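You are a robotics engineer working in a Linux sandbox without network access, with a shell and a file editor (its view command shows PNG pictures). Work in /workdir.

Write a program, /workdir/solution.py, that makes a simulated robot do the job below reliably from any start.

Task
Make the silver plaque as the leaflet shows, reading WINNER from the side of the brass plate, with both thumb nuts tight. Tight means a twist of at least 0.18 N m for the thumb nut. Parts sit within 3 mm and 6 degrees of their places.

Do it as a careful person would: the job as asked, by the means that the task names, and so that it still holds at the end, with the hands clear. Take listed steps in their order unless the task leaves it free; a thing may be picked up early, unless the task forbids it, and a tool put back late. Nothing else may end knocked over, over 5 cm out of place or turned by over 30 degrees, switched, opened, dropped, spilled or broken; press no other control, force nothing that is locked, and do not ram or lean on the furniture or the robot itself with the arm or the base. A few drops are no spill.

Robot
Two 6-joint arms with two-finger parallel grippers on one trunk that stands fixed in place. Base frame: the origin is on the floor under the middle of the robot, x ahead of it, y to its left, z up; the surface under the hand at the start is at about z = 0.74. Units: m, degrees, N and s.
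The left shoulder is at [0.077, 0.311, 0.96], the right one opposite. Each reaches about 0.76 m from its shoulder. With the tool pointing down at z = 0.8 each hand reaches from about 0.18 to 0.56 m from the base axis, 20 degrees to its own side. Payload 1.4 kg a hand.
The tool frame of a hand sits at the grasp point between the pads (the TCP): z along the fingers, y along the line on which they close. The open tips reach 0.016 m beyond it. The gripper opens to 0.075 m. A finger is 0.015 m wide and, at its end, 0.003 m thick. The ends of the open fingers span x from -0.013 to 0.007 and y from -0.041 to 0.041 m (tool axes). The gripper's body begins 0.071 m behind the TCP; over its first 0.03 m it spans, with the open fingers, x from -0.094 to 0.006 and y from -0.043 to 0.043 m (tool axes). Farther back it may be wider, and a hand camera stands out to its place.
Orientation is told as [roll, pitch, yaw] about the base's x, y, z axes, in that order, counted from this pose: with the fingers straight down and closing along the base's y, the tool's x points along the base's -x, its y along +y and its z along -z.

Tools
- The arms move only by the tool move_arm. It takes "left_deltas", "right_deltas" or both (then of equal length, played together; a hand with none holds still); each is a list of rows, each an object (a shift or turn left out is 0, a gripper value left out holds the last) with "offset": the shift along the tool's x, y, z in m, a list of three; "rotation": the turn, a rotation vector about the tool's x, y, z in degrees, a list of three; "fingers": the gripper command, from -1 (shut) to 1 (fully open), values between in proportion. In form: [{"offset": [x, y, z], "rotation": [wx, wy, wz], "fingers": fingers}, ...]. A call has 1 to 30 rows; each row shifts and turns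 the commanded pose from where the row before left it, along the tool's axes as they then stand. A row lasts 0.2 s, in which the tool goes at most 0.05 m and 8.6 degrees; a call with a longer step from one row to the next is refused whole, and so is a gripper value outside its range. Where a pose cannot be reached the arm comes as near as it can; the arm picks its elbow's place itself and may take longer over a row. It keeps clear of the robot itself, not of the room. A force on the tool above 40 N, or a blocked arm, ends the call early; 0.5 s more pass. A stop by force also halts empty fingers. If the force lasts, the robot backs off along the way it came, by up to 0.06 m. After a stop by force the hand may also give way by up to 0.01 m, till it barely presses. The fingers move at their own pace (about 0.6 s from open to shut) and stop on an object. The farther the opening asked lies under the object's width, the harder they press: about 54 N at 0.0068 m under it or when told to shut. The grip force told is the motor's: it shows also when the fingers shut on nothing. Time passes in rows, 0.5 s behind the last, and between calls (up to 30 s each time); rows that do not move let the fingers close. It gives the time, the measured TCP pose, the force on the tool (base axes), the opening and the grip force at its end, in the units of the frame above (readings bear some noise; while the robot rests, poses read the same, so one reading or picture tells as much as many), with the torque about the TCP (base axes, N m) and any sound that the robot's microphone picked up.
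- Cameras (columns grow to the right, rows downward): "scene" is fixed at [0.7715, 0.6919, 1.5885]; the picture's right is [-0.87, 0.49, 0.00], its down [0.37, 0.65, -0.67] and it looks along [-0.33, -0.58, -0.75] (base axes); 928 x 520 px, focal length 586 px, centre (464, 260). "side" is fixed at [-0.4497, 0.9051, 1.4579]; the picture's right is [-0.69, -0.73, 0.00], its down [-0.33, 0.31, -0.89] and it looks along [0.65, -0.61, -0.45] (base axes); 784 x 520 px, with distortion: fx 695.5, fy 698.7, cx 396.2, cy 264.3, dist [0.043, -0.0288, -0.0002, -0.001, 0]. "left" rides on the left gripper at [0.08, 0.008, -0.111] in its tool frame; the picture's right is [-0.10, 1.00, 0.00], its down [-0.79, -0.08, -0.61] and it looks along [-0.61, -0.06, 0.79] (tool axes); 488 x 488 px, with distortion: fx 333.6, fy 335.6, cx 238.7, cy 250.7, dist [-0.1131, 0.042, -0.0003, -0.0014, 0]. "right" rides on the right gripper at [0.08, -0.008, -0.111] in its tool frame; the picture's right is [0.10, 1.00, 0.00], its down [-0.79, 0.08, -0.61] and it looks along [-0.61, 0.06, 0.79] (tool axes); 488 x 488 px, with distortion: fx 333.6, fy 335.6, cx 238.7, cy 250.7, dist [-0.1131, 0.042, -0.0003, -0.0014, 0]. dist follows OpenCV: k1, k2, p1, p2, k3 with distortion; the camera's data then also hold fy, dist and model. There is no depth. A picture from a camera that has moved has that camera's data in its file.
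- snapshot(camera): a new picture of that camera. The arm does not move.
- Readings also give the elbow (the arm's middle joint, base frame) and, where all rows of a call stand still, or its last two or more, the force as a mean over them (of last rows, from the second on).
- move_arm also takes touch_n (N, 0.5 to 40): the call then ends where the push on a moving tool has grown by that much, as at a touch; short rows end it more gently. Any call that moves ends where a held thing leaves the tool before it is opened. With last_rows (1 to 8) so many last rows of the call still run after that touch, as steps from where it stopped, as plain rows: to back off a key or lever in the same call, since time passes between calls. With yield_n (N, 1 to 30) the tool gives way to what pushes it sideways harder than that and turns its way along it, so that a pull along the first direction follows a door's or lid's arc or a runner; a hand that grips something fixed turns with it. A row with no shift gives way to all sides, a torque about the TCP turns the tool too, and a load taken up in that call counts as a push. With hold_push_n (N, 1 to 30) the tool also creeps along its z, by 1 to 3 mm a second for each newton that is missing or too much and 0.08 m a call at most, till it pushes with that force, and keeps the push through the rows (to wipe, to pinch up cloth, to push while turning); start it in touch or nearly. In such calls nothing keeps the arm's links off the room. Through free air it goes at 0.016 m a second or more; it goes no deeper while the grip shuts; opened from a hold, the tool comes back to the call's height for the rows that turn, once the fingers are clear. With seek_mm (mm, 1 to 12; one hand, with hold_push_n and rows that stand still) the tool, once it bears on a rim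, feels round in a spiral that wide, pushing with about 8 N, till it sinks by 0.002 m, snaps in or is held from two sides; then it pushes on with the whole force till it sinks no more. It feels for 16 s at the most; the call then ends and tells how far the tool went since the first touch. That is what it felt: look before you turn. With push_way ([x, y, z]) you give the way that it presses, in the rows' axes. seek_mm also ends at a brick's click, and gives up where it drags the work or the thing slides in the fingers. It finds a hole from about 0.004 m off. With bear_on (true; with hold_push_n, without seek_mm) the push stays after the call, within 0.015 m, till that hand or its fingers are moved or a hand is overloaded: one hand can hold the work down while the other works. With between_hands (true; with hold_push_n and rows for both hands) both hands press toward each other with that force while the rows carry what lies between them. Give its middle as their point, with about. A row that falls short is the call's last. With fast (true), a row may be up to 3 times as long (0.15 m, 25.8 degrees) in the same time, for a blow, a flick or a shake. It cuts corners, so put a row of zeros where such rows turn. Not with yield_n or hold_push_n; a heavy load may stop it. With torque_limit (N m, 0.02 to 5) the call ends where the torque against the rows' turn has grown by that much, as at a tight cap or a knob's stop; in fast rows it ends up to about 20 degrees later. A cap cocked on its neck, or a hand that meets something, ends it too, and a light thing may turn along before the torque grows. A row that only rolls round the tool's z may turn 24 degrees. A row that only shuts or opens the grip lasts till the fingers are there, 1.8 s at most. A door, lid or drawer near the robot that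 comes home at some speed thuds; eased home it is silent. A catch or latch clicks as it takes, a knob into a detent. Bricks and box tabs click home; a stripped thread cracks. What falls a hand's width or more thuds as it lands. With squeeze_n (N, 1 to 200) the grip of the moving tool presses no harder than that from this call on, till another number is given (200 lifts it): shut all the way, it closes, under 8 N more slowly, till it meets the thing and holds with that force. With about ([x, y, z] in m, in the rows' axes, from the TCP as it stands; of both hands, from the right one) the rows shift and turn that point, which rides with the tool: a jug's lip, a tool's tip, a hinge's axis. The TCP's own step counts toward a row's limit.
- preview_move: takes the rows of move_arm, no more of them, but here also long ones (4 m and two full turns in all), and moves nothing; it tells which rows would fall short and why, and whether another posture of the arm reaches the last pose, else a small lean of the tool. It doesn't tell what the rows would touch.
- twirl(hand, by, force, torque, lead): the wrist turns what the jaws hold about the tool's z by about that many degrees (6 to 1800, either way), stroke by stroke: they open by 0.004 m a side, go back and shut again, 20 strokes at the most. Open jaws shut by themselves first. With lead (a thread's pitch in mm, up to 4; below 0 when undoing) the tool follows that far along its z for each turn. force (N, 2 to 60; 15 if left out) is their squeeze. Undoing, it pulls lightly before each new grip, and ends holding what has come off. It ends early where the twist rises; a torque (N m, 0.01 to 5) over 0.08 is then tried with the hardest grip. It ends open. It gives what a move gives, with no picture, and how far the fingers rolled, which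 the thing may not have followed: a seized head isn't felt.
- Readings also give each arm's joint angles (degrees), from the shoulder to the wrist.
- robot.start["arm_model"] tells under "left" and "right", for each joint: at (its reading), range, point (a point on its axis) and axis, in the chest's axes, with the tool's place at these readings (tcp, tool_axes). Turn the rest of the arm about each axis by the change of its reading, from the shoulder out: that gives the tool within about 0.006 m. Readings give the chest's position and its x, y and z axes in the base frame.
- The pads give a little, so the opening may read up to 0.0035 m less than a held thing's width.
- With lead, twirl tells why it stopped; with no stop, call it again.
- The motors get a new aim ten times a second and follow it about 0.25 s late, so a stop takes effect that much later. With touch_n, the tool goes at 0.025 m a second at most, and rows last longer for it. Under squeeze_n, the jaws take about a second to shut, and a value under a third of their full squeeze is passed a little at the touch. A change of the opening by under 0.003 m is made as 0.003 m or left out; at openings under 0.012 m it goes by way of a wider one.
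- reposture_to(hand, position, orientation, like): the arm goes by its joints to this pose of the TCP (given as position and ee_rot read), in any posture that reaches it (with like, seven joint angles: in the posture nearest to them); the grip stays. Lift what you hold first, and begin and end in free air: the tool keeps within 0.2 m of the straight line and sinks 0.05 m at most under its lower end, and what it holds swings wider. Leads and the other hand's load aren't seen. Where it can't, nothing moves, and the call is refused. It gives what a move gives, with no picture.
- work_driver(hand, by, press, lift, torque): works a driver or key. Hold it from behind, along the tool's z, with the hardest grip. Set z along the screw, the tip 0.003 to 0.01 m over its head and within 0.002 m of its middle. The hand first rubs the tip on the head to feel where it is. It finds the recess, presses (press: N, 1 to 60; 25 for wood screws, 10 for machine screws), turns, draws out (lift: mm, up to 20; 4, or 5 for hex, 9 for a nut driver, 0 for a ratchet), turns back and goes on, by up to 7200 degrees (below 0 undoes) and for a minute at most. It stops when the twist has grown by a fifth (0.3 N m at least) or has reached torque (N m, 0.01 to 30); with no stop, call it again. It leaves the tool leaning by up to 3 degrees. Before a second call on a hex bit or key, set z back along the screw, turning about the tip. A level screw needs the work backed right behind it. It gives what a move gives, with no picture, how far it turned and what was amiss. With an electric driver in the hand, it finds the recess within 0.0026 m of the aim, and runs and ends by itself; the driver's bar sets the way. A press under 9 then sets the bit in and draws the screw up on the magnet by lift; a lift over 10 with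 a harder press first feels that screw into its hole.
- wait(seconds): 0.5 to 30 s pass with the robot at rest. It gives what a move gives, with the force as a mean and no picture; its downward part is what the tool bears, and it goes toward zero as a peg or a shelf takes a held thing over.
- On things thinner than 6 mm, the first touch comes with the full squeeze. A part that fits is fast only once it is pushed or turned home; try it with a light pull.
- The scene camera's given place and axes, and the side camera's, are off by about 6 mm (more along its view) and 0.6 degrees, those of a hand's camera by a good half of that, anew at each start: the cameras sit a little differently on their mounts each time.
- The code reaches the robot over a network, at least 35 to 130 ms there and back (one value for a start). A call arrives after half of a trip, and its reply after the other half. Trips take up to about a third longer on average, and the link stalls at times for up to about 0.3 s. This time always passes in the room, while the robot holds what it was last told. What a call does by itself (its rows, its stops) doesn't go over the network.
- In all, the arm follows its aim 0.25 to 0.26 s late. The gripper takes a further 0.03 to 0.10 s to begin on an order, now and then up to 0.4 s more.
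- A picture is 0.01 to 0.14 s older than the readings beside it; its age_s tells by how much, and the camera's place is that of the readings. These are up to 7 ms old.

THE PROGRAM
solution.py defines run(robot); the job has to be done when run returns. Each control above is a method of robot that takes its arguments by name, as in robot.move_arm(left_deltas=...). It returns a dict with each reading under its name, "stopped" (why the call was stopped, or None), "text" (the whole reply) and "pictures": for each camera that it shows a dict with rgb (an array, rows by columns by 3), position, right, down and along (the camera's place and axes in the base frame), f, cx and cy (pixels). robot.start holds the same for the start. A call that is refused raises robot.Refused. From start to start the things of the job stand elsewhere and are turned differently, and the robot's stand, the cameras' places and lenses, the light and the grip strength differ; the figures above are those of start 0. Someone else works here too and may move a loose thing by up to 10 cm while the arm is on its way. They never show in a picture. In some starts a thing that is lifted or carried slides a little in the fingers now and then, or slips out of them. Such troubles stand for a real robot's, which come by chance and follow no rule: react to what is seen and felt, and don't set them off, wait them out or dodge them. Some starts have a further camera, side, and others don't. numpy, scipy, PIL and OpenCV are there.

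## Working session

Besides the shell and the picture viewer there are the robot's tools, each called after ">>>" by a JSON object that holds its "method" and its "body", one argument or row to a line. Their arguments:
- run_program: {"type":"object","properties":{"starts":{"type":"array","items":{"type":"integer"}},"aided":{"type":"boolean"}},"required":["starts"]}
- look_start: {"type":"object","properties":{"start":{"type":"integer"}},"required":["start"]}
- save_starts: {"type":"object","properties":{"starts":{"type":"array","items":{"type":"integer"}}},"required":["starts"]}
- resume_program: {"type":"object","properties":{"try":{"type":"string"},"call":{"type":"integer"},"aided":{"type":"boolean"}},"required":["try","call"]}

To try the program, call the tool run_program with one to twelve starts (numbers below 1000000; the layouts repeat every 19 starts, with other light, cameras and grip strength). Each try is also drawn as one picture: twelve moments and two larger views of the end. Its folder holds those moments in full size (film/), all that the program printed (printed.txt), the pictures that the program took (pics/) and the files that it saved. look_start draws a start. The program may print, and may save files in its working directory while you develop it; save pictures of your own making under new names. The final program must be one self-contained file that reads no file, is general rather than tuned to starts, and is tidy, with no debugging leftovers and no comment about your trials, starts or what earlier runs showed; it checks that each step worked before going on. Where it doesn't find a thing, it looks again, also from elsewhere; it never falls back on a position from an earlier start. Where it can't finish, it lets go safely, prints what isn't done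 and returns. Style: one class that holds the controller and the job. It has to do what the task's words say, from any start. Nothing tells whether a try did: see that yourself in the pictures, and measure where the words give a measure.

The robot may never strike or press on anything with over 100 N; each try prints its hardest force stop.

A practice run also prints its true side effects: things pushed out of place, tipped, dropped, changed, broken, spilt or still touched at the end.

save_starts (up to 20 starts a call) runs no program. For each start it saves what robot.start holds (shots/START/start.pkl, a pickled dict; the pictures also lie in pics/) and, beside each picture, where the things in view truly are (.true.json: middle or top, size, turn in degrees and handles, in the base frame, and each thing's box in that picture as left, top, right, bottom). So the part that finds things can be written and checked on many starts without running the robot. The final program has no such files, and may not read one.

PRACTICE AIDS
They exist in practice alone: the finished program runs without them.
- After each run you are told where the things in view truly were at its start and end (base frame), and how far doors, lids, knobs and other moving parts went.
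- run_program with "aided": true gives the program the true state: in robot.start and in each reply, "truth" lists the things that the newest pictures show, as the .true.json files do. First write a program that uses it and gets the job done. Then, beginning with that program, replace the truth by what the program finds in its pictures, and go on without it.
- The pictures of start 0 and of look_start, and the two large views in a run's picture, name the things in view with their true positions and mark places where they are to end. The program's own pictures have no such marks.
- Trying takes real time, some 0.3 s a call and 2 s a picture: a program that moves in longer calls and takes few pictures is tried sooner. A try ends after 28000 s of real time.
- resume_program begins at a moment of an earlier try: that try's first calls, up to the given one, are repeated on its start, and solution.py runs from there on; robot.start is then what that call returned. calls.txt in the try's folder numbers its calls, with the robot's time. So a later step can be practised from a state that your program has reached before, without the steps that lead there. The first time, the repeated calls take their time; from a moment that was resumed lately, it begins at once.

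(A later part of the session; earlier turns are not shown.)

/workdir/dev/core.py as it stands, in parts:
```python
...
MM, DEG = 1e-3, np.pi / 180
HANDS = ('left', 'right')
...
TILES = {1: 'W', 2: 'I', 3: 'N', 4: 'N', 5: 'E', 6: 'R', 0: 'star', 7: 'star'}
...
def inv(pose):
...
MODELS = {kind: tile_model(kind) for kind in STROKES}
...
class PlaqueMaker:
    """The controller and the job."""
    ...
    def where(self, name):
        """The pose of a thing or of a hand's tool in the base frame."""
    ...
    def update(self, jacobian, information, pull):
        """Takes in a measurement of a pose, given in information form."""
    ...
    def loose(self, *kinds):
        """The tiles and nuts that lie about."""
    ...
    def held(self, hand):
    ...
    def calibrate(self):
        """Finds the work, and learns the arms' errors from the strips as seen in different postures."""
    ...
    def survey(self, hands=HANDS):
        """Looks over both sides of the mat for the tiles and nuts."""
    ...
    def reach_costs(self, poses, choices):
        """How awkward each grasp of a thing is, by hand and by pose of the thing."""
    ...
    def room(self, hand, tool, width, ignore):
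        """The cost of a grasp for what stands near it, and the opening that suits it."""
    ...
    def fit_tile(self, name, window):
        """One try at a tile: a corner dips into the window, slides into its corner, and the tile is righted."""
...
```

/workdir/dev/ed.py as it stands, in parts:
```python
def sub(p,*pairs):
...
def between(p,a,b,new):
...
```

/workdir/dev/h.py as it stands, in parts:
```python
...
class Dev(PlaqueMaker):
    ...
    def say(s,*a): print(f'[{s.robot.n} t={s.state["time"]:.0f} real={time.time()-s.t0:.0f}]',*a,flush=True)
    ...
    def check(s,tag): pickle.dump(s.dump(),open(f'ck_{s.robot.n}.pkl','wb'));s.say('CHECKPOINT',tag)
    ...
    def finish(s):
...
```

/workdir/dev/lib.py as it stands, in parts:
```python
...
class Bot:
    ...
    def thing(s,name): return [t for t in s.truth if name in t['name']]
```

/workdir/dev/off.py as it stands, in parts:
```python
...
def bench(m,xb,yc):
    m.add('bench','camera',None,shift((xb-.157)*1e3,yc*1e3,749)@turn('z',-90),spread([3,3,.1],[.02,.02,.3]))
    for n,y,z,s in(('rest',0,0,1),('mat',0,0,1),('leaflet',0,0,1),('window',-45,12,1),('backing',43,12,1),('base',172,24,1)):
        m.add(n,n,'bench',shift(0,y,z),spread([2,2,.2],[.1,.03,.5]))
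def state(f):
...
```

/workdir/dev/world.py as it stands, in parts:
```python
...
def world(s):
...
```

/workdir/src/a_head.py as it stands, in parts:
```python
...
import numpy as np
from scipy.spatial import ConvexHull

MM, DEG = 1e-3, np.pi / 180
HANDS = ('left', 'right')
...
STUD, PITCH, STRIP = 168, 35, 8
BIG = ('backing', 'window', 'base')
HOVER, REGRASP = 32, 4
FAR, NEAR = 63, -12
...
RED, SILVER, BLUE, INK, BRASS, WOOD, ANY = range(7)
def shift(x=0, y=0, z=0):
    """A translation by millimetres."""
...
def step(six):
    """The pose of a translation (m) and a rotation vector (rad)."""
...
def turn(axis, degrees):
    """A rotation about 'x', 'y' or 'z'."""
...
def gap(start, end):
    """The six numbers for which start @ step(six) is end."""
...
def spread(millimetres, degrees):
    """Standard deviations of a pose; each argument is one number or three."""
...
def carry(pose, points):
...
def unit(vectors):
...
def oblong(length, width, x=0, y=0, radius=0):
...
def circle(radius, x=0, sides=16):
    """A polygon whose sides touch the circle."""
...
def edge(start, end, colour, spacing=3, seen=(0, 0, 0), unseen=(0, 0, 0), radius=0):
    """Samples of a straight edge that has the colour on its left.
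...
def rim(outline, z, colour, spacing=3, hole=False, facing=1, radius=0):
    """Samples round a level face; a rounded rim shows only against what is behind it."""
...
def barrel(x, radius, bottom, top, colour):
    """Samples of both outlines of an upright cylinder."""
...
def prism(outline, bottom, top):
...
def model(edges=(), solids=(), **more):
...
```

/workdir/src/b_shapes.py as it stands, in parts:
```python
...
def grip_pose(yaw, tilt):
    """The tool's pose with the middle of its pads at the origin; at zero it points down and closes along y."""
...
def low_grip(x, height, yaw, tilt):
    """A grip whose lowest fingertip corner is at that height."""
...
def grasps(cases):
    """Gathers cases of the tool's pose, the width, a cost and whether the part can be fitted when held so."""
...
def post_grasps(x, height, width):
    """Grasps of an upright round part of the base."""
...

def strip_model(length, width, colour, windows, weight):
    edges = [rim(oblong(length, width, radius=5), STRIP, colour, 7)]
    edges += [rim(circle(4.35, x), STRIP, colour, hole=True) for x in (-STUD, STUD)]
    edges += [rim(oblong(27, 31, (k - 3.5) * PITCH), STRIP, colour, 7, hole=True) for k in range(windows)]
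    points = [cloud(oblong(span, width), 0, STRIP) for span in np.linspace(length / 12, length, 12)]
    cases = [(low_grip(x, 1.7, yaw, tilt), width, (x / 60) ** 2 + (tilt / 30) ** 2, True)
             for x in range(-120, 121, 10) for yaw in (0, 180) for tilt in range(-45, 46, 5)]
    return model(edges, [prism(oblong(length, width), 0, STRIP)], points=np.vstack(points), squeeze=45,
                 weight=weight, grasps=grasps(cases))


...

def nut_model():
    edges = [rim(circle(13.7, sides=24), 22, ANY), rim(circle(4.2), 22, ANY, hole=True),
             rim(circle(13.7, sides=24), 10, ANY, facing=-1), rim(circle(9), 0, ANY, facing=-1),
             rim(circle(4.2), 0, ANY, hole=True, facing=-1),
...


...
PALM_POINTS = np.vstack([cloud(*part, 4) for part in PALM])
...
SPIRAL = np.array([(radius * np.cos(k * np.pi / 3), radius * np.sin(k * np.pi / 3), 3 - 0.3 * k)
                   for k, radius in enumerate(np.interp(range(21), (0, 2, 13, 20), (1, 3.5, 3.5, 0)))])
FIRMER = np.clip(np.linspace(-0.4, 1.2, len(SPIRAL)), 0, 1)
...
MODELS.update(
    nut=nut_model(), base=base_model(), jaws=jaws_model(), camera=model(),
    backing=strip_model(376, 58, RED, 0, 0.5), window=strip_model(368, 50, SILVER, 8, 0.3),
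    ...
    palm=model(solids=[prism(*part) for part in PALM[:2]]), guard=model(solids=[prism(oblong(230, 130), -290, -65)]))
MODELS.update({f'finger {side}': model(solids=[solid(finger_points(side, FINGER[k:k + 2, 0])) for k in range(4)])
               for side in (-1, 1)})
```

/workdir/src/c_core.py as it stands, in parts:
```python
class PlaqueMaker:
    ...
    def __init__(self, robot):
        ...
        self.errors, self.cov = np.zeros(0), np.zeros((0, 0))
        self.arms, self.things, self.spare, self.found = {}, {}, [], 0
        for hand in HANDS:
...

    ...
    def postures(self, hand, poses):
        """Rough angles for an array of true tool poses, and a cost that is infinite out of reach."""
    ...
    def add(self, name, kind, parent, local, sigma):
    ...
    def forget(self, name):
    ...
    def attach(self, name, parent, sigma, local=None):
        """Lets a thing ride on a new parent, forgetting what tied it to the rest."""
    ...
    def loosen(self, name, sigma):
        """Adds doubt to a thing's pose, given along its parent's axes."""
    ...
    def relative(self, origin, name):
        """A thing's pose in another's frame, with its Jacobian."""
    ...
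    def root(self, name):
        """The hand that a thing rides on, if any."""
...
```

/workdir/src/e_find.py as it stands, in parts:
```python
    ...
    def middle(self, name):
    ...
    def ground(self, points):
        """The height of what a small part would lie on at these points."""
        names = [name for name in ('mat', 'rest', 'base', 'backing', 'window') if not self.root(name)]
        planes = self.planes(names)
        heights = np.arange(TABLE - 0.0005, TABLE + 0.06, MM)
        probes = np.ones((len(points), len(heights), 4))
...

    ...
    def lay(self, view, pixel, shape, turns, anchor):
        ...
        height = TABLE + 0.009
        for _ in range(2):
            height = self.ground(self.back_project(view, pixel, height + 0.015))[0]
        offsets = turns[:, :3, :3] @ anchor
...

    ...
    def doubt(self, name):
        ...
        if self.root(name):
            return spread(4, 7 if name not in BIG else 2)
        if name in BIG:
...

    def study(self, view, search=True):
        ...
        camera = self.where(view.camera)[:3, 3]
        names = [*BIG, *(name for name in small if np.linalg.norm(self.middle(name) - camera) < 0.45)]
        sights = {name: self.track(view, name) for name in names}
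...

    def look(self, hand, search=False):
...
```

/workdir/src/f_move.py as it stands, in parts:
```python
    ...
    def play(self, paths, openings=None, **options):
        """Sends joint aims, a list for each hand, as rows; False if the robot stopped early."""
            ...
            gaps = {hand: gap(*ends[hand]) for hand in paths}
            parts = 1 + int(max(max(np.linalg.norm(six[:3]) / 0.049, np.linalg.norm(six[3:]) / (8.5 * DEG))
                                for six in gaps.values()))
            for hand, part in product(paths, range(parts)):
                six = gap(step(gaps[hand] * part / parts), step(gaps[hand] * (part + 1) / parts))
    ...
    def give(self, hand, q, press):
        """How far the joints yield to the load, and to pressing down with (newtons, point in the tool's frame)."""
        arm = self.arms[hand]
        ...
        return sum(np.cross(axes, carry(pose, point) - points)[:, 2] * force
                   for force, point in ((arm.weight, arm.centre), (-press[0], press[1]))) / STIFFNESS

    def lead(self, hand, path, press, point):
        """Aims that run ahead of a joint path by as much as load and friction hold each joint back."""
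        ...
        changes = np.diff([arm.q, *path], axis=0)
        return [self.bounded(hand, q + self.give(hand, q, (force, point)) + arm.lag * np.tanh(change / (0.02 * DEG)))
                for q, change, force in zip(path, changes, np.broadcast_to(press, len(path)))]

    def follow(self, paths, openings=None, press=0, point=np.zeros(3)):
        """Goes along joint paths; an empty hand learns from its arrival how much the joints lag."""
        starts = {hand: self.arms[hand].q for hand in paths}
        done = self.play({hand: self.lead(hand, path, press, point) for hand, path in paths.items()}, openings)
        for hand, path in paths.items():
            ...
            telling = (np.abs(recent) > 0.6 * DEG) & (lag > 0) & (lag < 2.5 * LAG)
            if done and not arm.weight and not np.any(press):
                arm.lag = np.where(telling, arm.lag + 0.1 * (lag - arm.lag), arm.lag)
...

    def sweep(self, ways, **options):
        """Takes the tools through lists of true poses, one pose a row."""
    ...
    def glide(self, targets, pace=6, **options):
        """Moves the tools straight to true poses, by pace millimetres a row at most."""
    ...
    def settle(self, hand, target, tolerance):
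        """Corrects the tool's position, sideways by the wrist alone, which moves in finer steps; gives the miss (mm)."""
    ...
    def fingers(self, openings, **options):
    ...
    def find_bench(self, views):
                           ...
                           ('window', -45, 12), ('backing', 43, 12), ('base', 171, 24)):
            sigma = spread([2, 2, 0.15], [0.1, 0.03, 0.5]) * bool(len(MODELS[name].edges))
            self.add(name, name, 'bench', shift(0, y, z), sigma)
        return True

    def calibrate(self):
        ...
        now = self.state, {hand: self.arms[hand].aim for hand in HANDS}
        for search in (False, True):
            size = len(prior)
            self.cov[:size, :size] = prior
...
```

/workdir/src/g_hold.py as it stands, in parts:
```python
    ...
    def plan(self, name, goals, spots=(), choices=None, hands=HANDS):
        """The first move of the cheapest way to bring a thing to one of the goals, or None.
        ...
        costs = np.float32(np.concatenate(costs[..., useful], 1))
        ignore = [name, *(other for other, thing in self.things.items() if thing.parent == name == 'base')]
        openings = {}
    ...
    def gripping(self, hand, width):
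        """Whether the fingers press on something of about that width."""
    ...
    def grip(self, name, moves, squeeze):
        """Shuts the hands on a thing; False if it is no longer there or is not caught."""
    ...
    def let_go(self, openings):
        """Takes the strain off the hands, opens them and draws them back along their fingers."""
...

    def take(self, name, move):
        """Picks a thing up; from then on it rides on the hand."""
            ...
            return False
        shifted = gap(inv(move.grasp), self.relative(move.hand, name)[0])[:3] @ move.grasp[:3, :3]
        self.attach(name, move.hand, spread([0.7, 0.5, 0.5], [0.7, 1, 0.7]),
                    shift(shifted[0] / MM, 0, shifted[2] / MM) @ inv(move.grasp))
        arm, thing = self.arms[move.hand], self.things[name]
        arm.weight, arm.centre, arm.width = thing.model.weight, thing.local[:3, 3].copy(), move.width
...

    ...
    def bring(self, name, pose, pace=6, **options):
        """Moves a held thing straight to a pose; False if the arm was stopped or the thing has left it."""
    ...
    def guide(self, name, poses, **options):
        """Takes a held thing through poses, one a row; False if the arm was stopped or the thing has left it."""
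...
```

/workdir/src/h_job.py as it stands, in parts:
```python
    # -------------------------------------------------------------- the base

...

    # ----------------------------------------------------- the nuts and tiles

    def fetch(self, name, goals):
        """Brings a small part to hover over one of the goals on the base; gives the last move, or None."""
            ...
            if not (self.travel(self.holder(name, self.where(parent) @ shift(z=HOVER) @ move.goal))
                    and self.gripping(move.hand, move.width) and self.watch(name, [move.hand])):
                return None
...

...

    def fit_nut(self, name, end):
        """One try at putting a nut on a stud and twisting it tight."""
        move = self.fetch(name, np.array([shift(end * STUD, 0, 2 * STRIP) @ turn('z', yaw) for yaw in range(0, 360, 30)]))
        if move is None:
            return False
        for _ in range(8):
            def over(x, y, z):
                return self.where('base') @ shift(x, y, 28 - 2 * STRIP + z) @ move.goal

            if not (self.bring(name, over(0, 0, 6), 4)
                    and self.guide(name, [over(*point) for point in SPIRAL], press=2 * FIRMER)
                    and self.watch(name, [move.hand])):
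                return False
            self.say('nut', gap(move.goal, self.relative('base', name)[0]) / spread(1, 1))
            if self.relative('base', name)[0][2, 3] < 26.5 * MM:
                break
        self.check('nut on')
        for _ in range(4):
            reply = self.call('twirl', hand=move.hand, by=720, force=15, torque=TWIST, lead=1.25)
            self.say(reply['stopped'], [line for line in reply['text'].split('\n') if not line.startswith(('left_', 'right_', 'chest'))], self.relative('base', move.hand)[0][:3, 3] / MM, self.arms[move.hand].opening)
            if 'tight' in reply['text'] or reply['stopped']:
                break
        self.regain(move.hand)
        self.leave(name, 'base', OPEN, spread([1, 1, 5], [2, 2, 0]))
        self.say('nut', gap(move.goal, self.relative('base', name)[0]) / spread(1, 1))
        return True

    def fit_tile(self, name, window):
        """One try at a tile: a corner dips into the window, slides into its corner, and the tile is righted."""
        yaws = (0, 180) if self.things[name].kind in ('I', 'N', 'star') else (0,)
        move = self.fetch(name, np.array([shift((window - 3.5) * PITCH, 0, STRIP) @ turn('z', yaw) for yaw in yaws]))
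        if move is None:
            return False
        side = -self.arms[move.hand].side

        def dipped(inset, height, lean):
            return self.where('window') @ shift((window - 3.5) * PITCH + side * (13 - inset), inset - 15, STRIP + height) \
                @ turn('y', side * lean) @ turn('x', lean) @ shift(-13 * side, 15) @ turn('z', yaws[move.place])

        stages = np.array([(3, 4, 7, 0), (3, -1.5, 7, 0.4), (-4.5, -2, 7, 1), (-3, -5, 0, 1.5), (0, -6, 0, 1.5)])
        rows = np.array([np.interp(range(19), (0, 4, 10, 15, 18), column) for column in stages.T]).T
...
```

View /workdir/start0/pics/000_scene.png

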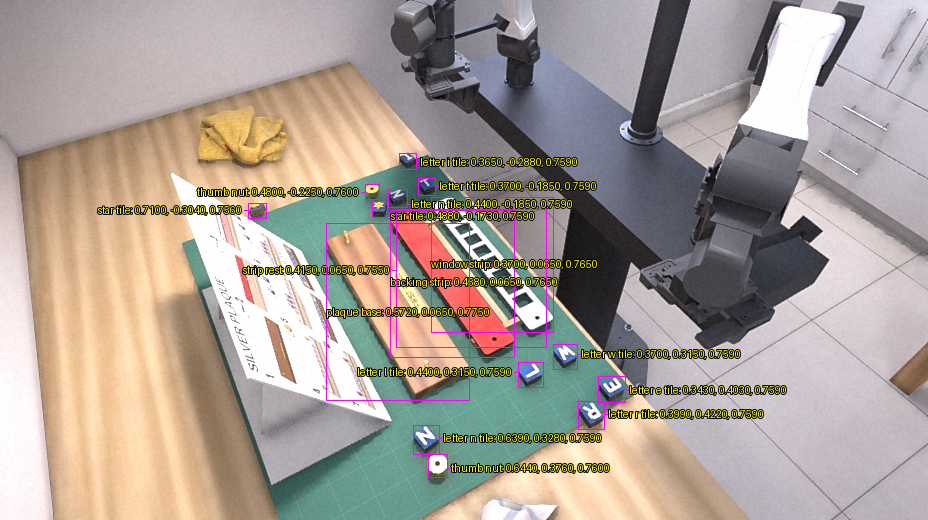

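```bash
cd /workdir; ls runs/017_start2 runs/017_start2/film; cat runs/017_start2/printed.txt | cut -c1-420 | tail -50; cat runs/017_start2/settle.txt
```

```text
runs/017_start2:
calls.txt
ck_132.pkl
ck_150.pkl
ck_177.pkl
ck_183.pkl
dbg
film
film.png
log.pkl
pics
printed.txt
settle.txt
solution.py
watchdog.txt

runs/017_start2/film:
00_0s.png
01_21s.png
02_46s.png
03_64s.png
04_83s.png
05_102s.png
06_132s.png
07_163s.png
08_196s.png
09_233s.png
10_363s.png
11_428s.png
[31 t=60 real=48] ['R 1', 'L 2', 'W 3', 'N 4', 'nut 5', 'E 6', 'I 7', 'N 8', 'star 9', 'nut 10', 'T 11', 'star 12']
[77 t=137 real=116] holes [-0.7  1.1 39.4 -0.6  0.7 46.5]
[81 t=143 real=124] holes [-0.5 -1.2 20.8 -0.3 -0.6 32.4]
[85 t=150 real=134] holes [ 0.9 -1.  16.   0.9  1.  21. ]
[91 t=155 real=141] seated [ 0.8 -0.1 -0.2  0.8  0.3 -0.3]
[103 t=178 real=164] holes [ 0.7 -0.3 37.6  0.9 -0.4 48.4]
[107 t=184 real=173] holes [-1.  -0.4 24.3 -0.8 -1.2 32.6]
[111 t=190 real=183] holes [ 0.4 -0.7 13.1  0.5 -0.6 21. ]
[117 t=196 real=190] seated [ 0.5 -0.6  7.7  0.5  0.7  8. ]
[132 t=215 real=215] CHECKPOINT front
[142 t=236 real=230] fetch nut 5 left True 0.2 44.0
[147 t=247 real=246] nut [ 2.5 -1.4 13.2  1.   0.4  0.4]
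[150 t=253 real=257] nut [-0.   0.4  9.9 -0.4  0.2  0.7]
[150 t=253 real=257] CHECKPOINT nut on
151 twirl STOPPED the grip shut on nothing | time: 344.4 left_position: [0.4069, 0.182, 0.8544] left_ee_rot: [-0.7, 0.0, -142.6] left_contact_force: [-1.0, 1.1, -0.3] left_mean force: [-0.91, 0.52, 0.26] left_torque: [-0.02, -0.02, -0.02] left_gripper_width: 0.0 left_finger_force: 30.8 left_joint angles:
[151 t=344 real=329] the grip shut on nothing ['time: 344.4', 'fingers rolled: 194.0', 'strokes: 4', 'stopped: the grip shut on nothing'] [-165.4    0.1   73.2] 0.0
[156 t=349 real=333] nut [  1.6  -0.9   9.6  -1.6   1.6 159.8]
[156 t=349 real=333] True
[168 t=371 real=349] fetch nut 10 right True 0.1 44.0
[174 t=385 real=368] nut [-0.4  0.1 14.8 -0.2 -0.1 -0.1]
[177 t=391 real=380] nut [ 2.4  0.1  9.3 -0.2 -0.1 -0.4]
[177 t=391 real=380] CHECKPOINT nut on
178 twirl STOPPED the arm has no room for the strokes | time: 422.9 left_position: [0.2916, 0.4283, 0.9533] left_ee_rot: [0.7, 1.7, -3.6] left_contact_force: [-0.4, -0.5, -0.1] left_torque: [0.02, -0.03, -0.03] left_gripper_width: 0.0749 left_finger_force: 0.1 left_joint angles: [-23.8, 8.1, 0.0, 102.3, 70.8, 91.4,
[178 t=423 real=413] the arm has no room for the strokes ['time: 422.9', 'fingers rolled: 6.0', 'strokes: 3', 'stopped: the arm has no room for the strokes'] [165.3  -3.   46.2] 26.9
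[183 t=427 real=418] nut [  4.2   0.7   8.7  -1.2   0.4 -14.8]
[183 t=427 real=418] True
[183 t=427 real=418] CHECKPOINT nuts
[183 t=427 real=418] False
[183 t=427 real=418] False
[183 t=427 real=418] False
[183 t=427 real=418] False
[183 t=427 real=418] False
[183 t=427 real=418] False
[183 t=427 real=419] False
[183 t=427 real=419] False
[183 t=427 real=419] END
35 0 [ 0.8 -0.4  1.5]
53 5 [-0.9 -1.7 -1.5]
53 0 [1.  0.2 0.6]
69 1 [ 0.6 -0.8  0.8]
95 0 [ 0.1  0.5 -1. ]
121 0 [-0.1 -0.2  0.5]
121 0 [-0.9 -0.8 -0.9]
140 3 [1.1 0.8 1.6]
166 5 [0.1 0.6 0.8]
```

```bash
cd /workdir; cat > tmp/t20.py <<'E'
import sys;sys.path.insert(0,'/workdir/dev')
from off import *
def ck(f):
    d=pickle.load(open(f,'rb'));m=PlaqueMaker.__new__(PlaqueMaker);m.__dict__.update(d)
    for t in m.things.values(): t.model=MODELS[t.kind]
    return m
m=ck('/workdir/runs/017_start2/ck_183.pkl')
print({h:m.arms[h].shape.wrist for h in HANDS},m.arms['left'].shape.sense,m.arms['left'].limits/DEG)
for n,t in m.things.items(): print(n,t.parent,(inv(m.where('bench'))@m.where(n))[:3,3]/MM)
name=m.loose('W')[0];goal=m.where('base')@shift(-2.5*35,0,8)
c=m.things[name].model.grasps
cost=m.reach_costs(np.array([m.where(name),goal]),c)
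print(np.isfinite(cost).sum(2))
for k in np.flatnonzero(np.isfinite(cost[0]).all(0)&c.fitting):
    print(k,cost[0,:,k],[m.room('left',T@c.poses[k],30,[name]) for T in (m.where(name),goal)])
E
timeout 100 python tmp/t20.py
```

```text
{'left': array([-0.04,  0.  , -0.17,  1.  ]), 'right': array([-0.04, -0.  , -0.17,  1.  ])} [-1.  1.  1.  1. -1. -1.] [[-148.  173.]
 [ -88.  118.]
 [   2.  175.]
 [ -88.   88.]
 [   2.  178.]
 [-118.  118.]]
left camera left [-423.84 -205.98  310.1 ]
left palm left [-412.93 -128.89  203.62]
left guard left [-412.93 -128.89  203.62]
left jaws left [-412.93 -128.89  203.62]
left finger -1 left [-375.5  -130.01  203.26]
left finger 1 left [-450.36 -127.77  203.99]
right camera right [ 89.83 -40.82 214.8 ]
right palm right [162.15 -11.86 108.14]
right guard right [162.15 -11.86 108.14]
right jaws right [162.15 -11.86 108.14]
right finger -1 right [172.99 -47.71 108.39]
right finger 1 right [151.31  23.98 107.89]
bench None [ 0.  0. -0.]
rest bench [ 0.  0. -0.]
mat bench [ 0.  0. -0.]
leaflet bench [ 0.  0. -0.]
window base [ -1.46 -14.43  41.69]
backing base [-12.49 -16.36  49.68]
base bench [ -1.67 -11.3   33.06]
R 1 None [-338.97  -61.54    0.83]
L 2 None [-247.48   23.27    1.12]
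W 3 None [-247.19  -46.58    0.98]
N 4 None [-348.59   98.19    0.55]
nut 5 base [-170.85  -12.77   59.08]
E 6 None [-251.51  248.37    0.18]
I 7 None [302.93  12.1    0.35]
N 8 None [264.26  63.57   0.13]
star 9 None [302.82 235.33  -0.18]
nut 10 base [164.93 -12.38  57.7 ]
T 11 None [251.49 -43.59   0.46]
star 12 None [256.78 135.25  -0.01]
[[28 21]
 [ 2  8]]
12 [0.33 0.53] [(inf, 35.0), (inf, 35.0)]
13 [0.14 0.2 ] [(np.float64(1.594672432024483), 47.0), (inf, 35.0)]
14 [0.   0.02] [(np.float64(0.2129597188968267), 47.0), (inf, 35.0)]
15 [0.13 0.14] [(np.float64(0.06412650087577977), 47.0), (inf, 35.0)]
16 [0.26 0.3 ] [(np.float64(0.048094547194640555), 47.0), (inf, 35.0)]
17 [0.4  0.49] [(np.float64(0.04156910557732911), 47.0), (inf, 35.0)]
```

```bash
cd /workdir; cat dev/ed.py; cp -r src tmp/src_017; cat > tmp/e1.py <<'E'
import sys;sys.path.insert(0,'/workdir/dev')
from ed import *
sub('/workdir/src/a_head.py',("from scipy.spatial import ConvexHull\n","from scipy.spatial import ConvexHull\nfrom scipy.spatial.transform import Rotation\n"))
between('/workdir/src/b_shapes.py','def strip_model','def nut_model','''def strip_grasps(end, width):
    """Grasps across a strip near one of its ends, with the hand well clear of the middle."""
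    cases = [(low_grip(end * x, 1.7, yaw, tilt), width, ((x - 140) / 40) ** 2 + (tilt / 40) ** 2, True)
             for x in range(90, 151, 10) for yaw in (0, 180) for tilt in range(-45, 46, 5)]
    return grasps(case for case in cases if (end * carry(case[0], PALM_POINTS)[:, 0] > 0.02).all())


def strip_model(length, width, colour, windows, weight):
    edges = [rim(oblong(length, width, radius=5), STRIP, colour, 7)]
    edges += [rim(circle(4.35, x), STRIP, colour, hole=True) for x in (-STUD, STUD)]
    edges += [rim(oblong(27, 31, (k - 3.5) * PITCH), STRIP, colour, 7, hole=True) for k in range(windows)]
    return model(edges, [prism(oblong(length, width), 0, STRIP)], weight=weight,
                 handles={end: strip_grasps(end, width) for end in ENDS})


def base_model(*strips):
    """The base with these strips on it; the origin lies on the wood, midway between the studs."""
    level = STRIP * len(strips)
    edges = [rim(oblong(381.4, 91.6, y=-14), -4, WOOD, 7, radius=4), rim(oblong(114.4, 22.2, y=-47), 0.7, BRASS, 5)]
    foot = np.c_[oblong(381.4, 91.6, y=-14), np.full(4, -18)]
    edges += [edge(a, b, WOOD, 7, np.cross(unit(b - a), (0, 0, 1)), (0, 0, -1), 4)
              for a, b in zip(foot, np.roll(foot, -1, 0))]
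    edges += [barrel(x, 3.8, level + 2, 24, BRASS) for x in (-STUD, STUD)]
    solids = [prism(oblong(390, 100, y=-14), -22, 0)] + [prism(circle(4, x, 8), 0, 28) for x in (-STUD, STUD)]
    for k, strip in enumerate(strips):
        edges.append(strip.edges + np.eye(14)[2] * k * STRIP * MM)
        solids.append(strip.solids[0] @ shift(z=-k * STRIP))
    return model(edges, solids, weight=8,
                 handles={end: post_grasps(end * STUD, max(3, level + 1.5), 8) for end in ENDS})


''')
sub('/workdir/src/b_shapes.py',
("""    nut=nut_model(), base=base_model(), jaws""","""    nut=nut_model(), jaws"""),
("MODELS.update({f'finger","MODELS.update({f'base {count}': base_model(*[MODELS[name] for name in STRIPS[:count]]) for count in range(3)})\nMODELS.update({f'finger"))
sub('/workdir/src/a_head.py',("BIG = ('backing', 'window', 'base')\n","ENDS = (-1, 1)\nSTRIPS = ('backing', 'window')\nBIG = (*STRIPS, 'base')\n"))
sub('/workdir/src/c_core.py',("self.arms, self.things, self.spare, self.found = {}, {}, [], 0","self.arms, self.things, self.holds, self.spare, self.found = {}, {}, {}, [], 0"))
sub('/workdir/src/e_find.py',
("""        names = [name for name in ('mat', 'rest', 'base', 'backing', 'window') if not self.root(name)]
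        planes = self.planes(names)
""","""        planes = self.planes([name for name in self.things if name in ('mat', 'rest', *BIG)])
"""),
("names = [*BIG, *(name for name in small if np.linalg.norm(self.middle(name) - camera) < 0.45)]",
 "names = [name for name in BIG if name in self.things]\n        names += [name for name in small if np.linalg.norm(self.middle(name) - camera) < 0.45]"),
("return spread(4, 7 if name not in BIG else 2)","return spread(4, 7)"))
sub('/workdir/src/f_move.py',
("""            parts = 1 + int(max(max(np.linalg.norm(six[:3]) / 0.049, np.linalg.norm(six[3:]) / (8.5 * DEG))
                                for six in gaps.values()))
""","""            parts = 1 + int(max(max(np.linalg.norm(six[:3]) / 0.049, np.linalg.norm(six[3:]) / (8.5 * DEG))
                                for six in gaps.values()) / (3 if options.get('fast') else 1))
"""),
("def follow(self, paths, openings=None, press=0, point=np.zeros(3)):","def follow(self, paths, openings=None, press=0, **options):"),
("self.play({hand: self.lead(hand, path, press, point) for hand, path in paths.items()}, openings)","self.play({hand: self.lead(hand, path, press) for hand, path in paths.items()}, openings, **options)"),
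("if done and not arm.weight and not np.any(press):","if done and not (arm.weight or np.any(press) or options):"),
("def lead(self, hand, path, press, point):","def lead(self, hand, path, press):"),
("self.give(hand, q, (force, point))","self.give(hand, q, force)"),
('and to pressing down with (newtons, point in the tool\'s frame)."""','and to pressing down with that force."""'),
("((arm.weight, arm.centre), (-press[0], press[1]))","((arm.weight, arm.centre), (-press, np.zeros(3)))"),
("""            sigma = spread([2, 2, 0.15], [0.1, 0.03, 0.5]) * bool(len(MODELS[name].edges))
            self.add(name, name, 'bench', shift(0, y, z), sigma)""","""            self.add(name, 'base 0' if name == 'base' else name, 'bench', shift(0, y, z),
                     spread([2, 2, 0.15], [0.1, 0.03, 0.5]) * (name in BIG))"""),
("""        for search in (False, True):
            size""","""        for _ in range(2):
            size"""))
sub('/workdir/src/g_hold.py',
("ignore = [name, *(other for other, thing in self.things.items() if thing.parent == name == 'base')]",
 "ignore = [name, *(other for other, thing in self.things.items() if (thing.parent, thing.kind) == (name, 'nut'))]"),
("""        shifted = gap(inv(move.grasp), self.relative(move.hand, name)[0])[:3] @ move.grasp[:3, :3]
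        self.attach(name, move.hand, spread([0.7, 0.5, 0.5], [0.7, 1, 0.7]),
                    shift(shifted[0] / MM, 0, shifted[2] / MM) @ inv(move.grasp))
""","""        self.attach(name, move.hand, spread([0.7, 0.5, 0.5], [0.7, 1, 0.7]), inv(self.caught(name, move)))
"""),
("""    def take(self, name, move):""","""    def caught(self, name, move):
        \"\"\"The tool's pose on a thing that the fingers have centred and squared between them.\"\"\"
        x, _, z = gap(move.grasp, self.relative(name, move.hand)[0])[:3] / MM
        return move.grasp @ shift(x, 0, z)

    def take(self, name, move):"""))
between('/workdir/src/h_job.py','    # -------------------------------------------------------------- the base','    # ----------------------------------------------------- the nuts and tiles','''    # ------------------------------------------------- the base and the strips

    def take_up(self, name, goal, handles):
        """Grips a long thing near both ends, so that it can be brought to a pose on the bench."""
        moves = [self.plan(name, [self.where('bench') @ goal], (), handles[-self.arms[hand].side], [hand])
                 for hand in HANDS]
        if None in moves or not self.grip(name, moves, 50):
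            return False
        for move in moves:
            arm = self.arms[move.hand]
            arm.weight, arm.width, arm.release = self.things[name].model.weight / 2, move.width, move.release
            self.holds[move.hand] = self.relative(name, move.hand)[0] if name == 'base' else self.caught(name, move)
        return True

    def reckon(self, name):
        """Places the thing that both hands hold by where they are; False if one has lost it."""
        marks = np.eye(3) * 20 * MM
        own = np.vstack([carry(hold, marks) for hold in self.holds.values()])
        seen = np.vstack([carry(self.relative('bench', hand)[0], marks) for hand in self.holds])
        pose = np.eye(4)
        pose[:3, :3] = Rotation.align_vectors(seen - seen.mean(0), own - own.mean(0))[0].as_matrix()
        pose[:3, 3] = seen.mean(0) - pose[:3, :3] @ own.mean(0)
        self.attach(name, 'bench', spread(1, [1.5, 0.3, 0.3]), pose)
        return all(self.gripping(hand, self.arms[hand].width) for hand in self.holds)

    def bear(self, name, pose, pace=6):
        """Moves a thing with both hands to a pose on the bench."""
        done = self.glide({hand: self.where('bench') @ pose @ hold for hand, hold in self.holds.items()}, pace)
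        return self.reckon(name) and done

    def heave(self, name, pose):
        """Bears a thing through the air, changing the weight that the hands allow for until it is truly there."""
        for _ in range(5):
            if not self.bear(name, pose):
                return False
            sags = {hand: ((pose @ hold)[2, 3] - self.relative('bench', hand)[0][2, 3]) / MM
                    for hand, hold in self.holds.items()}
            if max(map(abs, sags.values())) < 3:
                return True
            for hand, sag in sags.items():
                self.arms[hand].weight = np.clip(self.arms[hand].weight + 0.17 * sag, 0, 9)
        return False

    def ferry(self, name, goal, height):
        """Lifts the thing that both hands hold to that height, and carries it to above the goal."""
        start, end = (shift(*pose[:2, 3] / MM, height) @ turn('z', gap(np.eye(4), pose)[5] / DEG)
                      for pose in (self.things[name].local, goal))
        return all(self.heave(name, start @ step(gap(start, end) * share))
                   for share in ((0, 0.5, 1) if name == 'base' else (0, 1)))

    def set_down(self, name):
        """Lowers the thing that both hands hold till it rests, and lets go; tells whether it is then seen."""
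        loads = np.array([arm.weight for arm in self.arms.values()])
        self.glide({hand: self.where(hand) for hand in self.holds}, press=np.array([0.4, 0.9]) * loads.mean() + 0.3)
        self.reckon(name)
        self.loosen(name, spread([1, 1, 1.5], [0.5, 0.3, 0.3]))
        self.holds = {}
        self.let_go({hand: self.arms[hand].release for hand in HANDS})
        return any([self.look(hand).get(name) for hand in HANDS])

    def carry_to(self, name, goal, height, handles=None):
        """One try at carrying a long thing, at that height, to a pose on the bench."""
        if not self.take_up(name, goal, handles or self.things[name].model.handles):
            return False
        carried = self.ferry(name, goal, height) and self.bear(name, shift(z=1.5) @ goal, 4)
        return self.set_down(name) and carried

    def holes(self, name):
        """Where a strip's holes are from the feet of their studs (mm), left and right."""
        ends = np.array([(-STUD, 0, 0), (STUD, 0, 0)])
        return carry(self.relative('base', name)[0], ends * MM) / MM - ends

    def over_studs(self, holes):
        """The pose on the bench of a strip whose holes are there."""
        _, swing, slope = (holes[1] - holes[0]) / (2 * STUD) / DEG
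        return self.things['base'].local @ shift(*np.mean(holes, 0)) @ turn('z', swing) @ turn('y', -slope)

    def watch(self, name):
        """Looks at a held thing, which may have slid in the fingers and nudged the base; False if it is not seen."""
        self.loosen(name, spread(0.3, [0.15, 0.4, 0.15]))
        self.loosen('base', spread([0.4, 0.4, 0.05], [0.05, 0.02, 0.1]))
        seen = any([self.look(hand).get(name) for hand in self.holds or [self.root(name)]])
        self.holds = {hand: self.relative(name, hand)[0] for hand in self.holds}
        return seen

    def thread(self, name, level):
        """Lets each hole of a held strip circle on its stud's tip until it drops on, then lowers the strip."""
        for _ in range(10):
            if not self.watch(name):
                return False
            holes = self.holes(name)
            self.say('holes', holes.ravel())
            low, off = holes[:, 2:] < 25.5, np.linalg.norm(holes[:, :2], axis=1, keepdims=True) > 3
            on = low & ~off
            if on.all():
                return self.bear(name, self.over_studs(np.tile([0, 0, level + 1], (2, 1))), 4)
            if (low & off).any():
                self.bear(name, self.over_studs(np.where(on, holes, holes * [1, 1, 0] + [0, 0, 36])))
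            if not self.bear(name, self.over_studs(np.where(on, [0, 0, 21], [0, 0, 34])), 4):
                return False
            spiral = SPIRAL * ([0, 1.3, 1] if on.any() else 1) + [0, 0, 28]
            way = [self.where('bench') @ self.over_studs(np.where(on, [0, 0, 21], point)) for point in spiral]
            done = self.sweep({hand: [pose @ hold for pose in way] for hand, hold in self.holds.items()},
                              press=1.5 * FIRMER)
            if not (self.reckon(name) and done):
                return False
        return False

    def fit_strip(self, name):
        """One try at putting a strip over the studs; once there, it counts as a part of the base."""
        count = STRIPS.index(name)
        goal = self.things['base'].local @ shift(z=count * STRIP)
        if not self.take_up(name, goal, self.things[name].model.handles):
            return False
        threaded = self.ferry(name, goal, self.things['base'].local[2, 3] / MM + 38) and self.thread(name, count * STRIP)
        seen = self.set_down(name)
        self.say('seated', self.holes(name).ravel())
        if not (threaded and seen) or np.abs(self.holes(name) - [0, 0, count * STRIP]).max() > 3:
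            return False
        self.forget(name)
        base = self.things['base']
        base.kind = f'base {count + 1}'
        base.model = MODELS[base.kind]
        return True

''')
between('/workdir/src/h_job.py','    def fit_nut','    def fit_tile','''    def fit_nut(self, name, end):
        """One try at setting a nut on a stud; gives the move, with the nut still in the hand."""
        move = self.fetch(name, np.array([shift(end * STUD, 0, 2 * STRIP) @ turn('z', yaw) for yaw in range(0, 360, 30)]))
        if move is None:
            return None

        def over(x, y, z):
            return self.where('base') @ shift(x, y, 28 - 2 * STRIP + z) @ move.goal

        for _ in range(8):
            if not (self.bring(name, over(0, 0, 6), 4)
                    and self.guide(name, [over(*point) for point in SPIRAL], press=2 * FIRMER) and self.watch(name)):
                return None
            x, y, z = gap(move.goal, self.relative('base', name)[0])[:3] / MM
            self.say('nut', np.array([x, y, z]))
            if z < 11 and np.hypot(x, y) < 4:
                self.check('nut on')
                self.attach(name, 'base', spread([0.4, 0.4, 1], [1, 1, 0]), shift(end * STUD, 0, 2 * STRIP + z))
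                self.arms[move.hand].weight = 0
                return move
        return None

    def stroke(self, name, hand):
        """The longest clockwise sweep of the tool round a nut that the arm can make, as poses on the nut."""
        poses = np.array([shift(z=14.5) @ grip_pose(-yaw, 0) for yaw in np.arange(0, 720, 7.5)])
        costs = self.postures(hand, self.where(name) @ poses)[1]
        runs = np.split(np.arange(len(poses)), np.flatnonzero(costs > 1.2))
        best = max(runs, key=len)[1:]
        return poses[best[:len(best) - (len(best) - 1) % 4]]

    def screw(self, name, hand):
        arm = self.arms[hand]
        poses = self.stroke(name, hand)
        for k in range(22):
            nut = self.where(name)
            here = np.argmin([np.linalg.norm(gap(self.where(hand), nut @ pose)[3:]) for pose in poses])
            if k:
                self.fingers({hand: 50}, squeeze_n=200)
                self.sweep({hand: [nut @ pose for pose in poses[:here][::-1][2::3]] + [nut @ poses[0]]}, fast=True)
                self.loosen('base', spread([1.5, 1.5, 0.05], [0.05, 0.02, 0.4]))
                self.loosen(name, spread([0.1, 0.1, 0.7], [0.2, 0.2, 0]))
                seen = self.look(hand)
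                nut, here = self.where(name), 0
                miss = self.settle(hand, nut @ poses[0], 1.5)
                self.fingers({hand: 0}, squeeze_n=10)
                self.say('  seen', seen.get(name), seen.get('base'), 'nut', gap(np.eye(4), self.things[name].local)[:5] / spread(1, 1)[:5], 'base', gap(np.eye(4), self.things['base'].local) / spread(1, 1), 'miss %.1f' % miss)
            if here == len(poses) - 1:
                continue
            aim = arm.aim.copy()
            done = self.sweep({hand: [nut @ pose for pose in poses[here + 1:]]}, press=1, torque_limit=0.3)
            self.say('stroke', len(poses), done, 'lag', ((arm.aim - arm.q) / DEG).round(2).tolist(), 'at', gap(nut @ poses[-1], self.where(hand)) / spread(1, 1), 'w %.1f' % arm.opening, self.state[f'{hand}_finger_force'], self.state[f'{hand}_torque'])
            if not done and k > 6 and self.things[name].local[2, 3] < 18 * MM:
                break
        self.check('screwed')
        self.let_go({hand: 50})

''')
s=open('/workdir/src/h_job.py').read()
s=s.replace("self.watch(name, [move.hand])","self.watch(name)").replace("self.where('window') @ shift((window - 3.5) * PITCH + side * (13 - inset), inset - 15, STRIP + height)","self.where('base') @ shift((window - 3.5) * PITCH + side * (13 - inset), inset - 15, 2 * STRIP + height)")
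open('/workdir/src/h_job.py','w').write(s)
E
python tmp/e1.py; sh dev/build.sh; sed -i "s/m.add(n,n,'bench'/m.add(n,'base 0' if n=='base' else n,'bench'/" dev/off.py
cat > tmp/t21.py <<'E'
import sys;sys.path.insert(0,'/workdir/dev')
from world import *
def show(mv):
    if mv is None: return 'NONE'
    g=mv.grasp;return 'x%4.0f camx%+.0f lean%+3.0f c%.1f o%.0f/%.0f'%(g[0,3]/MM,np.sign(g[0,0]),np.degrees(np.arcsin(-g[0,2])),mv.cost,mv.opening,mv.release)
for s in (0,1,3,4,6,8):
    m=world(s);B=m.where('bench')
    def two(name,goal,H=None):
        H=H or m.things[name].model.handles
        return [show(m.plan(name,[B@goal],(),H[-m.arms[h].side],[h])) for h in HANDS]
    print(s,'stack',two('backing',shift(0,-49,20)));m.things['backing'].local=shift(0,-49,20)
    m.things['base'].local=shift(0,FAR,34)
    print('  back',two('backing',shift(0,FAR,34)));m.forget('backing');m.things['base'].model=MODELS['base 1']
    print('  wind',two('window',shift(0,FAR,42)));m.forget('window');m.things['base'].model=MODELS['base 2']
    m.things['base'].local=shift(0,NEAR,34)
    out=[]
    for h,e in zip(HANDS,ENDS):
        m.add('n'+h,'nut','base',shift(e*STUD,0,20),spread(1,1));p=m.stroke('n'+h,h);q,c=m.postures(h,m.where('n'+h)@p);out.append((len(p),q[[0,-1],5].round(2)/DEG,c.max()))
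    print('  ',out)
E
timeout 300 python tmp/t21.py
```

```text
def sub(p,*pairs):
    s=open(p).read()
    for a,b in pairs:
        assert a in s,(p,a)
        s=s.replace(a,b)
    open(p,'w').write(s)
def between(p,a,b,new):
    s=open(p).read();i=s.index(a);j=s.index(b,i+1) if b else len(s)
    open(p,'w').write(s[:i]+new+s[j:])
0 stack ['x-140 camx-1 lean -0 c0.4 o75/75', 'x 141 camx+1 lean +5 c0.5 o75/75']
  back ['x-140 camx-1 lean -0 c0.6 o75/75', 'x 141 camx+1 lean +5 c0.8 o75/75']
  wind ['x-130 camx-1 lean -0 c0.7 o62/67', 'x 132 camx+1 lean+10 c1.0 o62/67']
   [(29, array([109.43, -86.52]), np.float64(0.3334782022596865)), (29, array([-106.57,   91.1 ]), np.float64(0.2381395421107723))]
1 stack ['x-142 camx-1 lean-10 c0.7 o75/75', 'x 141 camx+1 lean +5 c0.5 o75/75']
  back ['x-153 camx-1 lean-15 c1.2 o70/75', 'x 141 camx+1 lean +5 c0.8 o75/75']
  wind ['x-134 camx-1 lean-20 c1.4 o62/67', 'x 132 camx+1 lean+10 c1.1 o62/67']
   [(29, array([107.14, -91.1 ]), np.float64(0.26999838730457426)), (29, array([-107.72,   89.95]), np.float64(0.2769862359330567))]
3 stack ['x-140 camx-1 lean -0 c0.4 o75/75', 'x 154 camx+1 lean+20 c1.1 o75/75']
  back ['x-140 camx+1 lean -0 c0.7 o75/75', 'x 156 camx+1 lean+30 c1.8 o70/75']
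  wind ['x-131 camx-1 lean -5 c0.9 o62/67', 'x 156 camx+1 lean+30 c2.0 o62/67']
   [(29, array([108.86, -88.81]), np.float64(0.32019271660356013)), (29, array([-112.87,   86.52]), np.float64(0.99628546068081))]
4 stack ['x-140 camx+1 lean -0 c0.4 o75/75', 'x 144 camx+1 lean+20 c0.9 o75/75']
  back ['x-140 camx+1 lean -0 c0.6 o75/75', 'x 145 camx+1 lean+25 c1.3 o70/75']
  wind ['x-130 camx-1 lean -0 c0.7 o62/67', 'x 135 camx+1 lean+25 c1.6 o62/67']
   [(29, array([107.72, -88.24]), np.float64(0.2689778763215511)), (29, array([-111.15,   87.66]), np.float64(0.577945404320271))]
6 stack ['x-141 camx-1 lean -5 c0.4 o75/75', 'x 140 camx+1 lean -0 c0.4 o75/75']
  back ['x-141 camx-1 lean -5 c0.7 o75/75', 'x 140 camx+1 lean -0 c0.6 o75/75']
  wind ['x-131 camx-1 lean -5 c0.9 o62/67', 'x 130 camx+1 lean -0 c0.8 o62/67']
   [(29, array([109.43, -87.66]), np.float64(0.35494443319241553)), (29, array([-112.87,   83.65]), np.float64(0.5138518784115327))]
8 stack ['x-142 camx+1 lean-10 c1.0 o75/75', 'x 143 camx-1 lean+15 c1.2 o75/75']
  back ['x-143 camx+1 lean-15 c1.9 o70/75', 'x 154 camx-1 lean+20 c2.1 o70/75']
  wind ['x-134 camx+1 lean-20 c2.2 o62/67', 'x 154 camx-1 lean+20 c2.4 o62/67']
   [(29, array([107.14, -92.25]), np.float64(0.7267898095639482)), (29, array([-111.73,   87.66]), np.float64(1.130837941241826))]
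```

```bash
cd /workdir; cat > solution.py <<'E'
import sys; sys.path.insert(0,'/workdir/dev')
from h import *
def run(robot):
    m=Dev(robot,1800)
    try:
        m.calibrate();m.survey();m.say(m.loose())
        assert m.carry_to('backing',m.things['window'].local@shift(0,-4,8),36)
        assert m.carry_to('base',shift(0,FAR,34),50)
        assert m.fit_strip('backing')
        assert m.fit_strip('window')
        assert m.carry_to('base',shift(0,NEAR,34),50)
        m.check('front')
        for end in(-1,):
            stud=(m.where('base')@shift(end*STUD))[:3,3]
            name=min(m.loose('nut'),key=lambda n:np.linalg.norm(m.middle(n)-stud))
            move=m.fit_nut(name,end)
            m.screw(name,move.hand)
        m.check('nuts')
        for k,kind in list(TILES.items())[:3]:
            if m.loose(kind): m.say(m.fit_tile(m.loose(kind)[0],k))
            assert not m.held('left') and not m.held('right')
    except Exception: traceback.print_exc(file=sys.stdout)
    m.finish()
E
grep -n "resume" -A8 dev/h.py | head -5
```

```text
18:    def __init__(s,robot,limit=1500,resume=None):
19-        faulthandler.dump_traceback_later(limit,exit=True,file=open('watchdog.txt','w'))
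20-        s.t0=time.time();spy=Spy(robot);spy.m=s;os.makedirs('dbg',exist_ok=True)
21:        if resume:
22:            d=pickle.load(open(resume,'rb'));spy.n=d.pop('calls');s.__dict__.update(d);s.robot=spy;s.t0=time.time()
```

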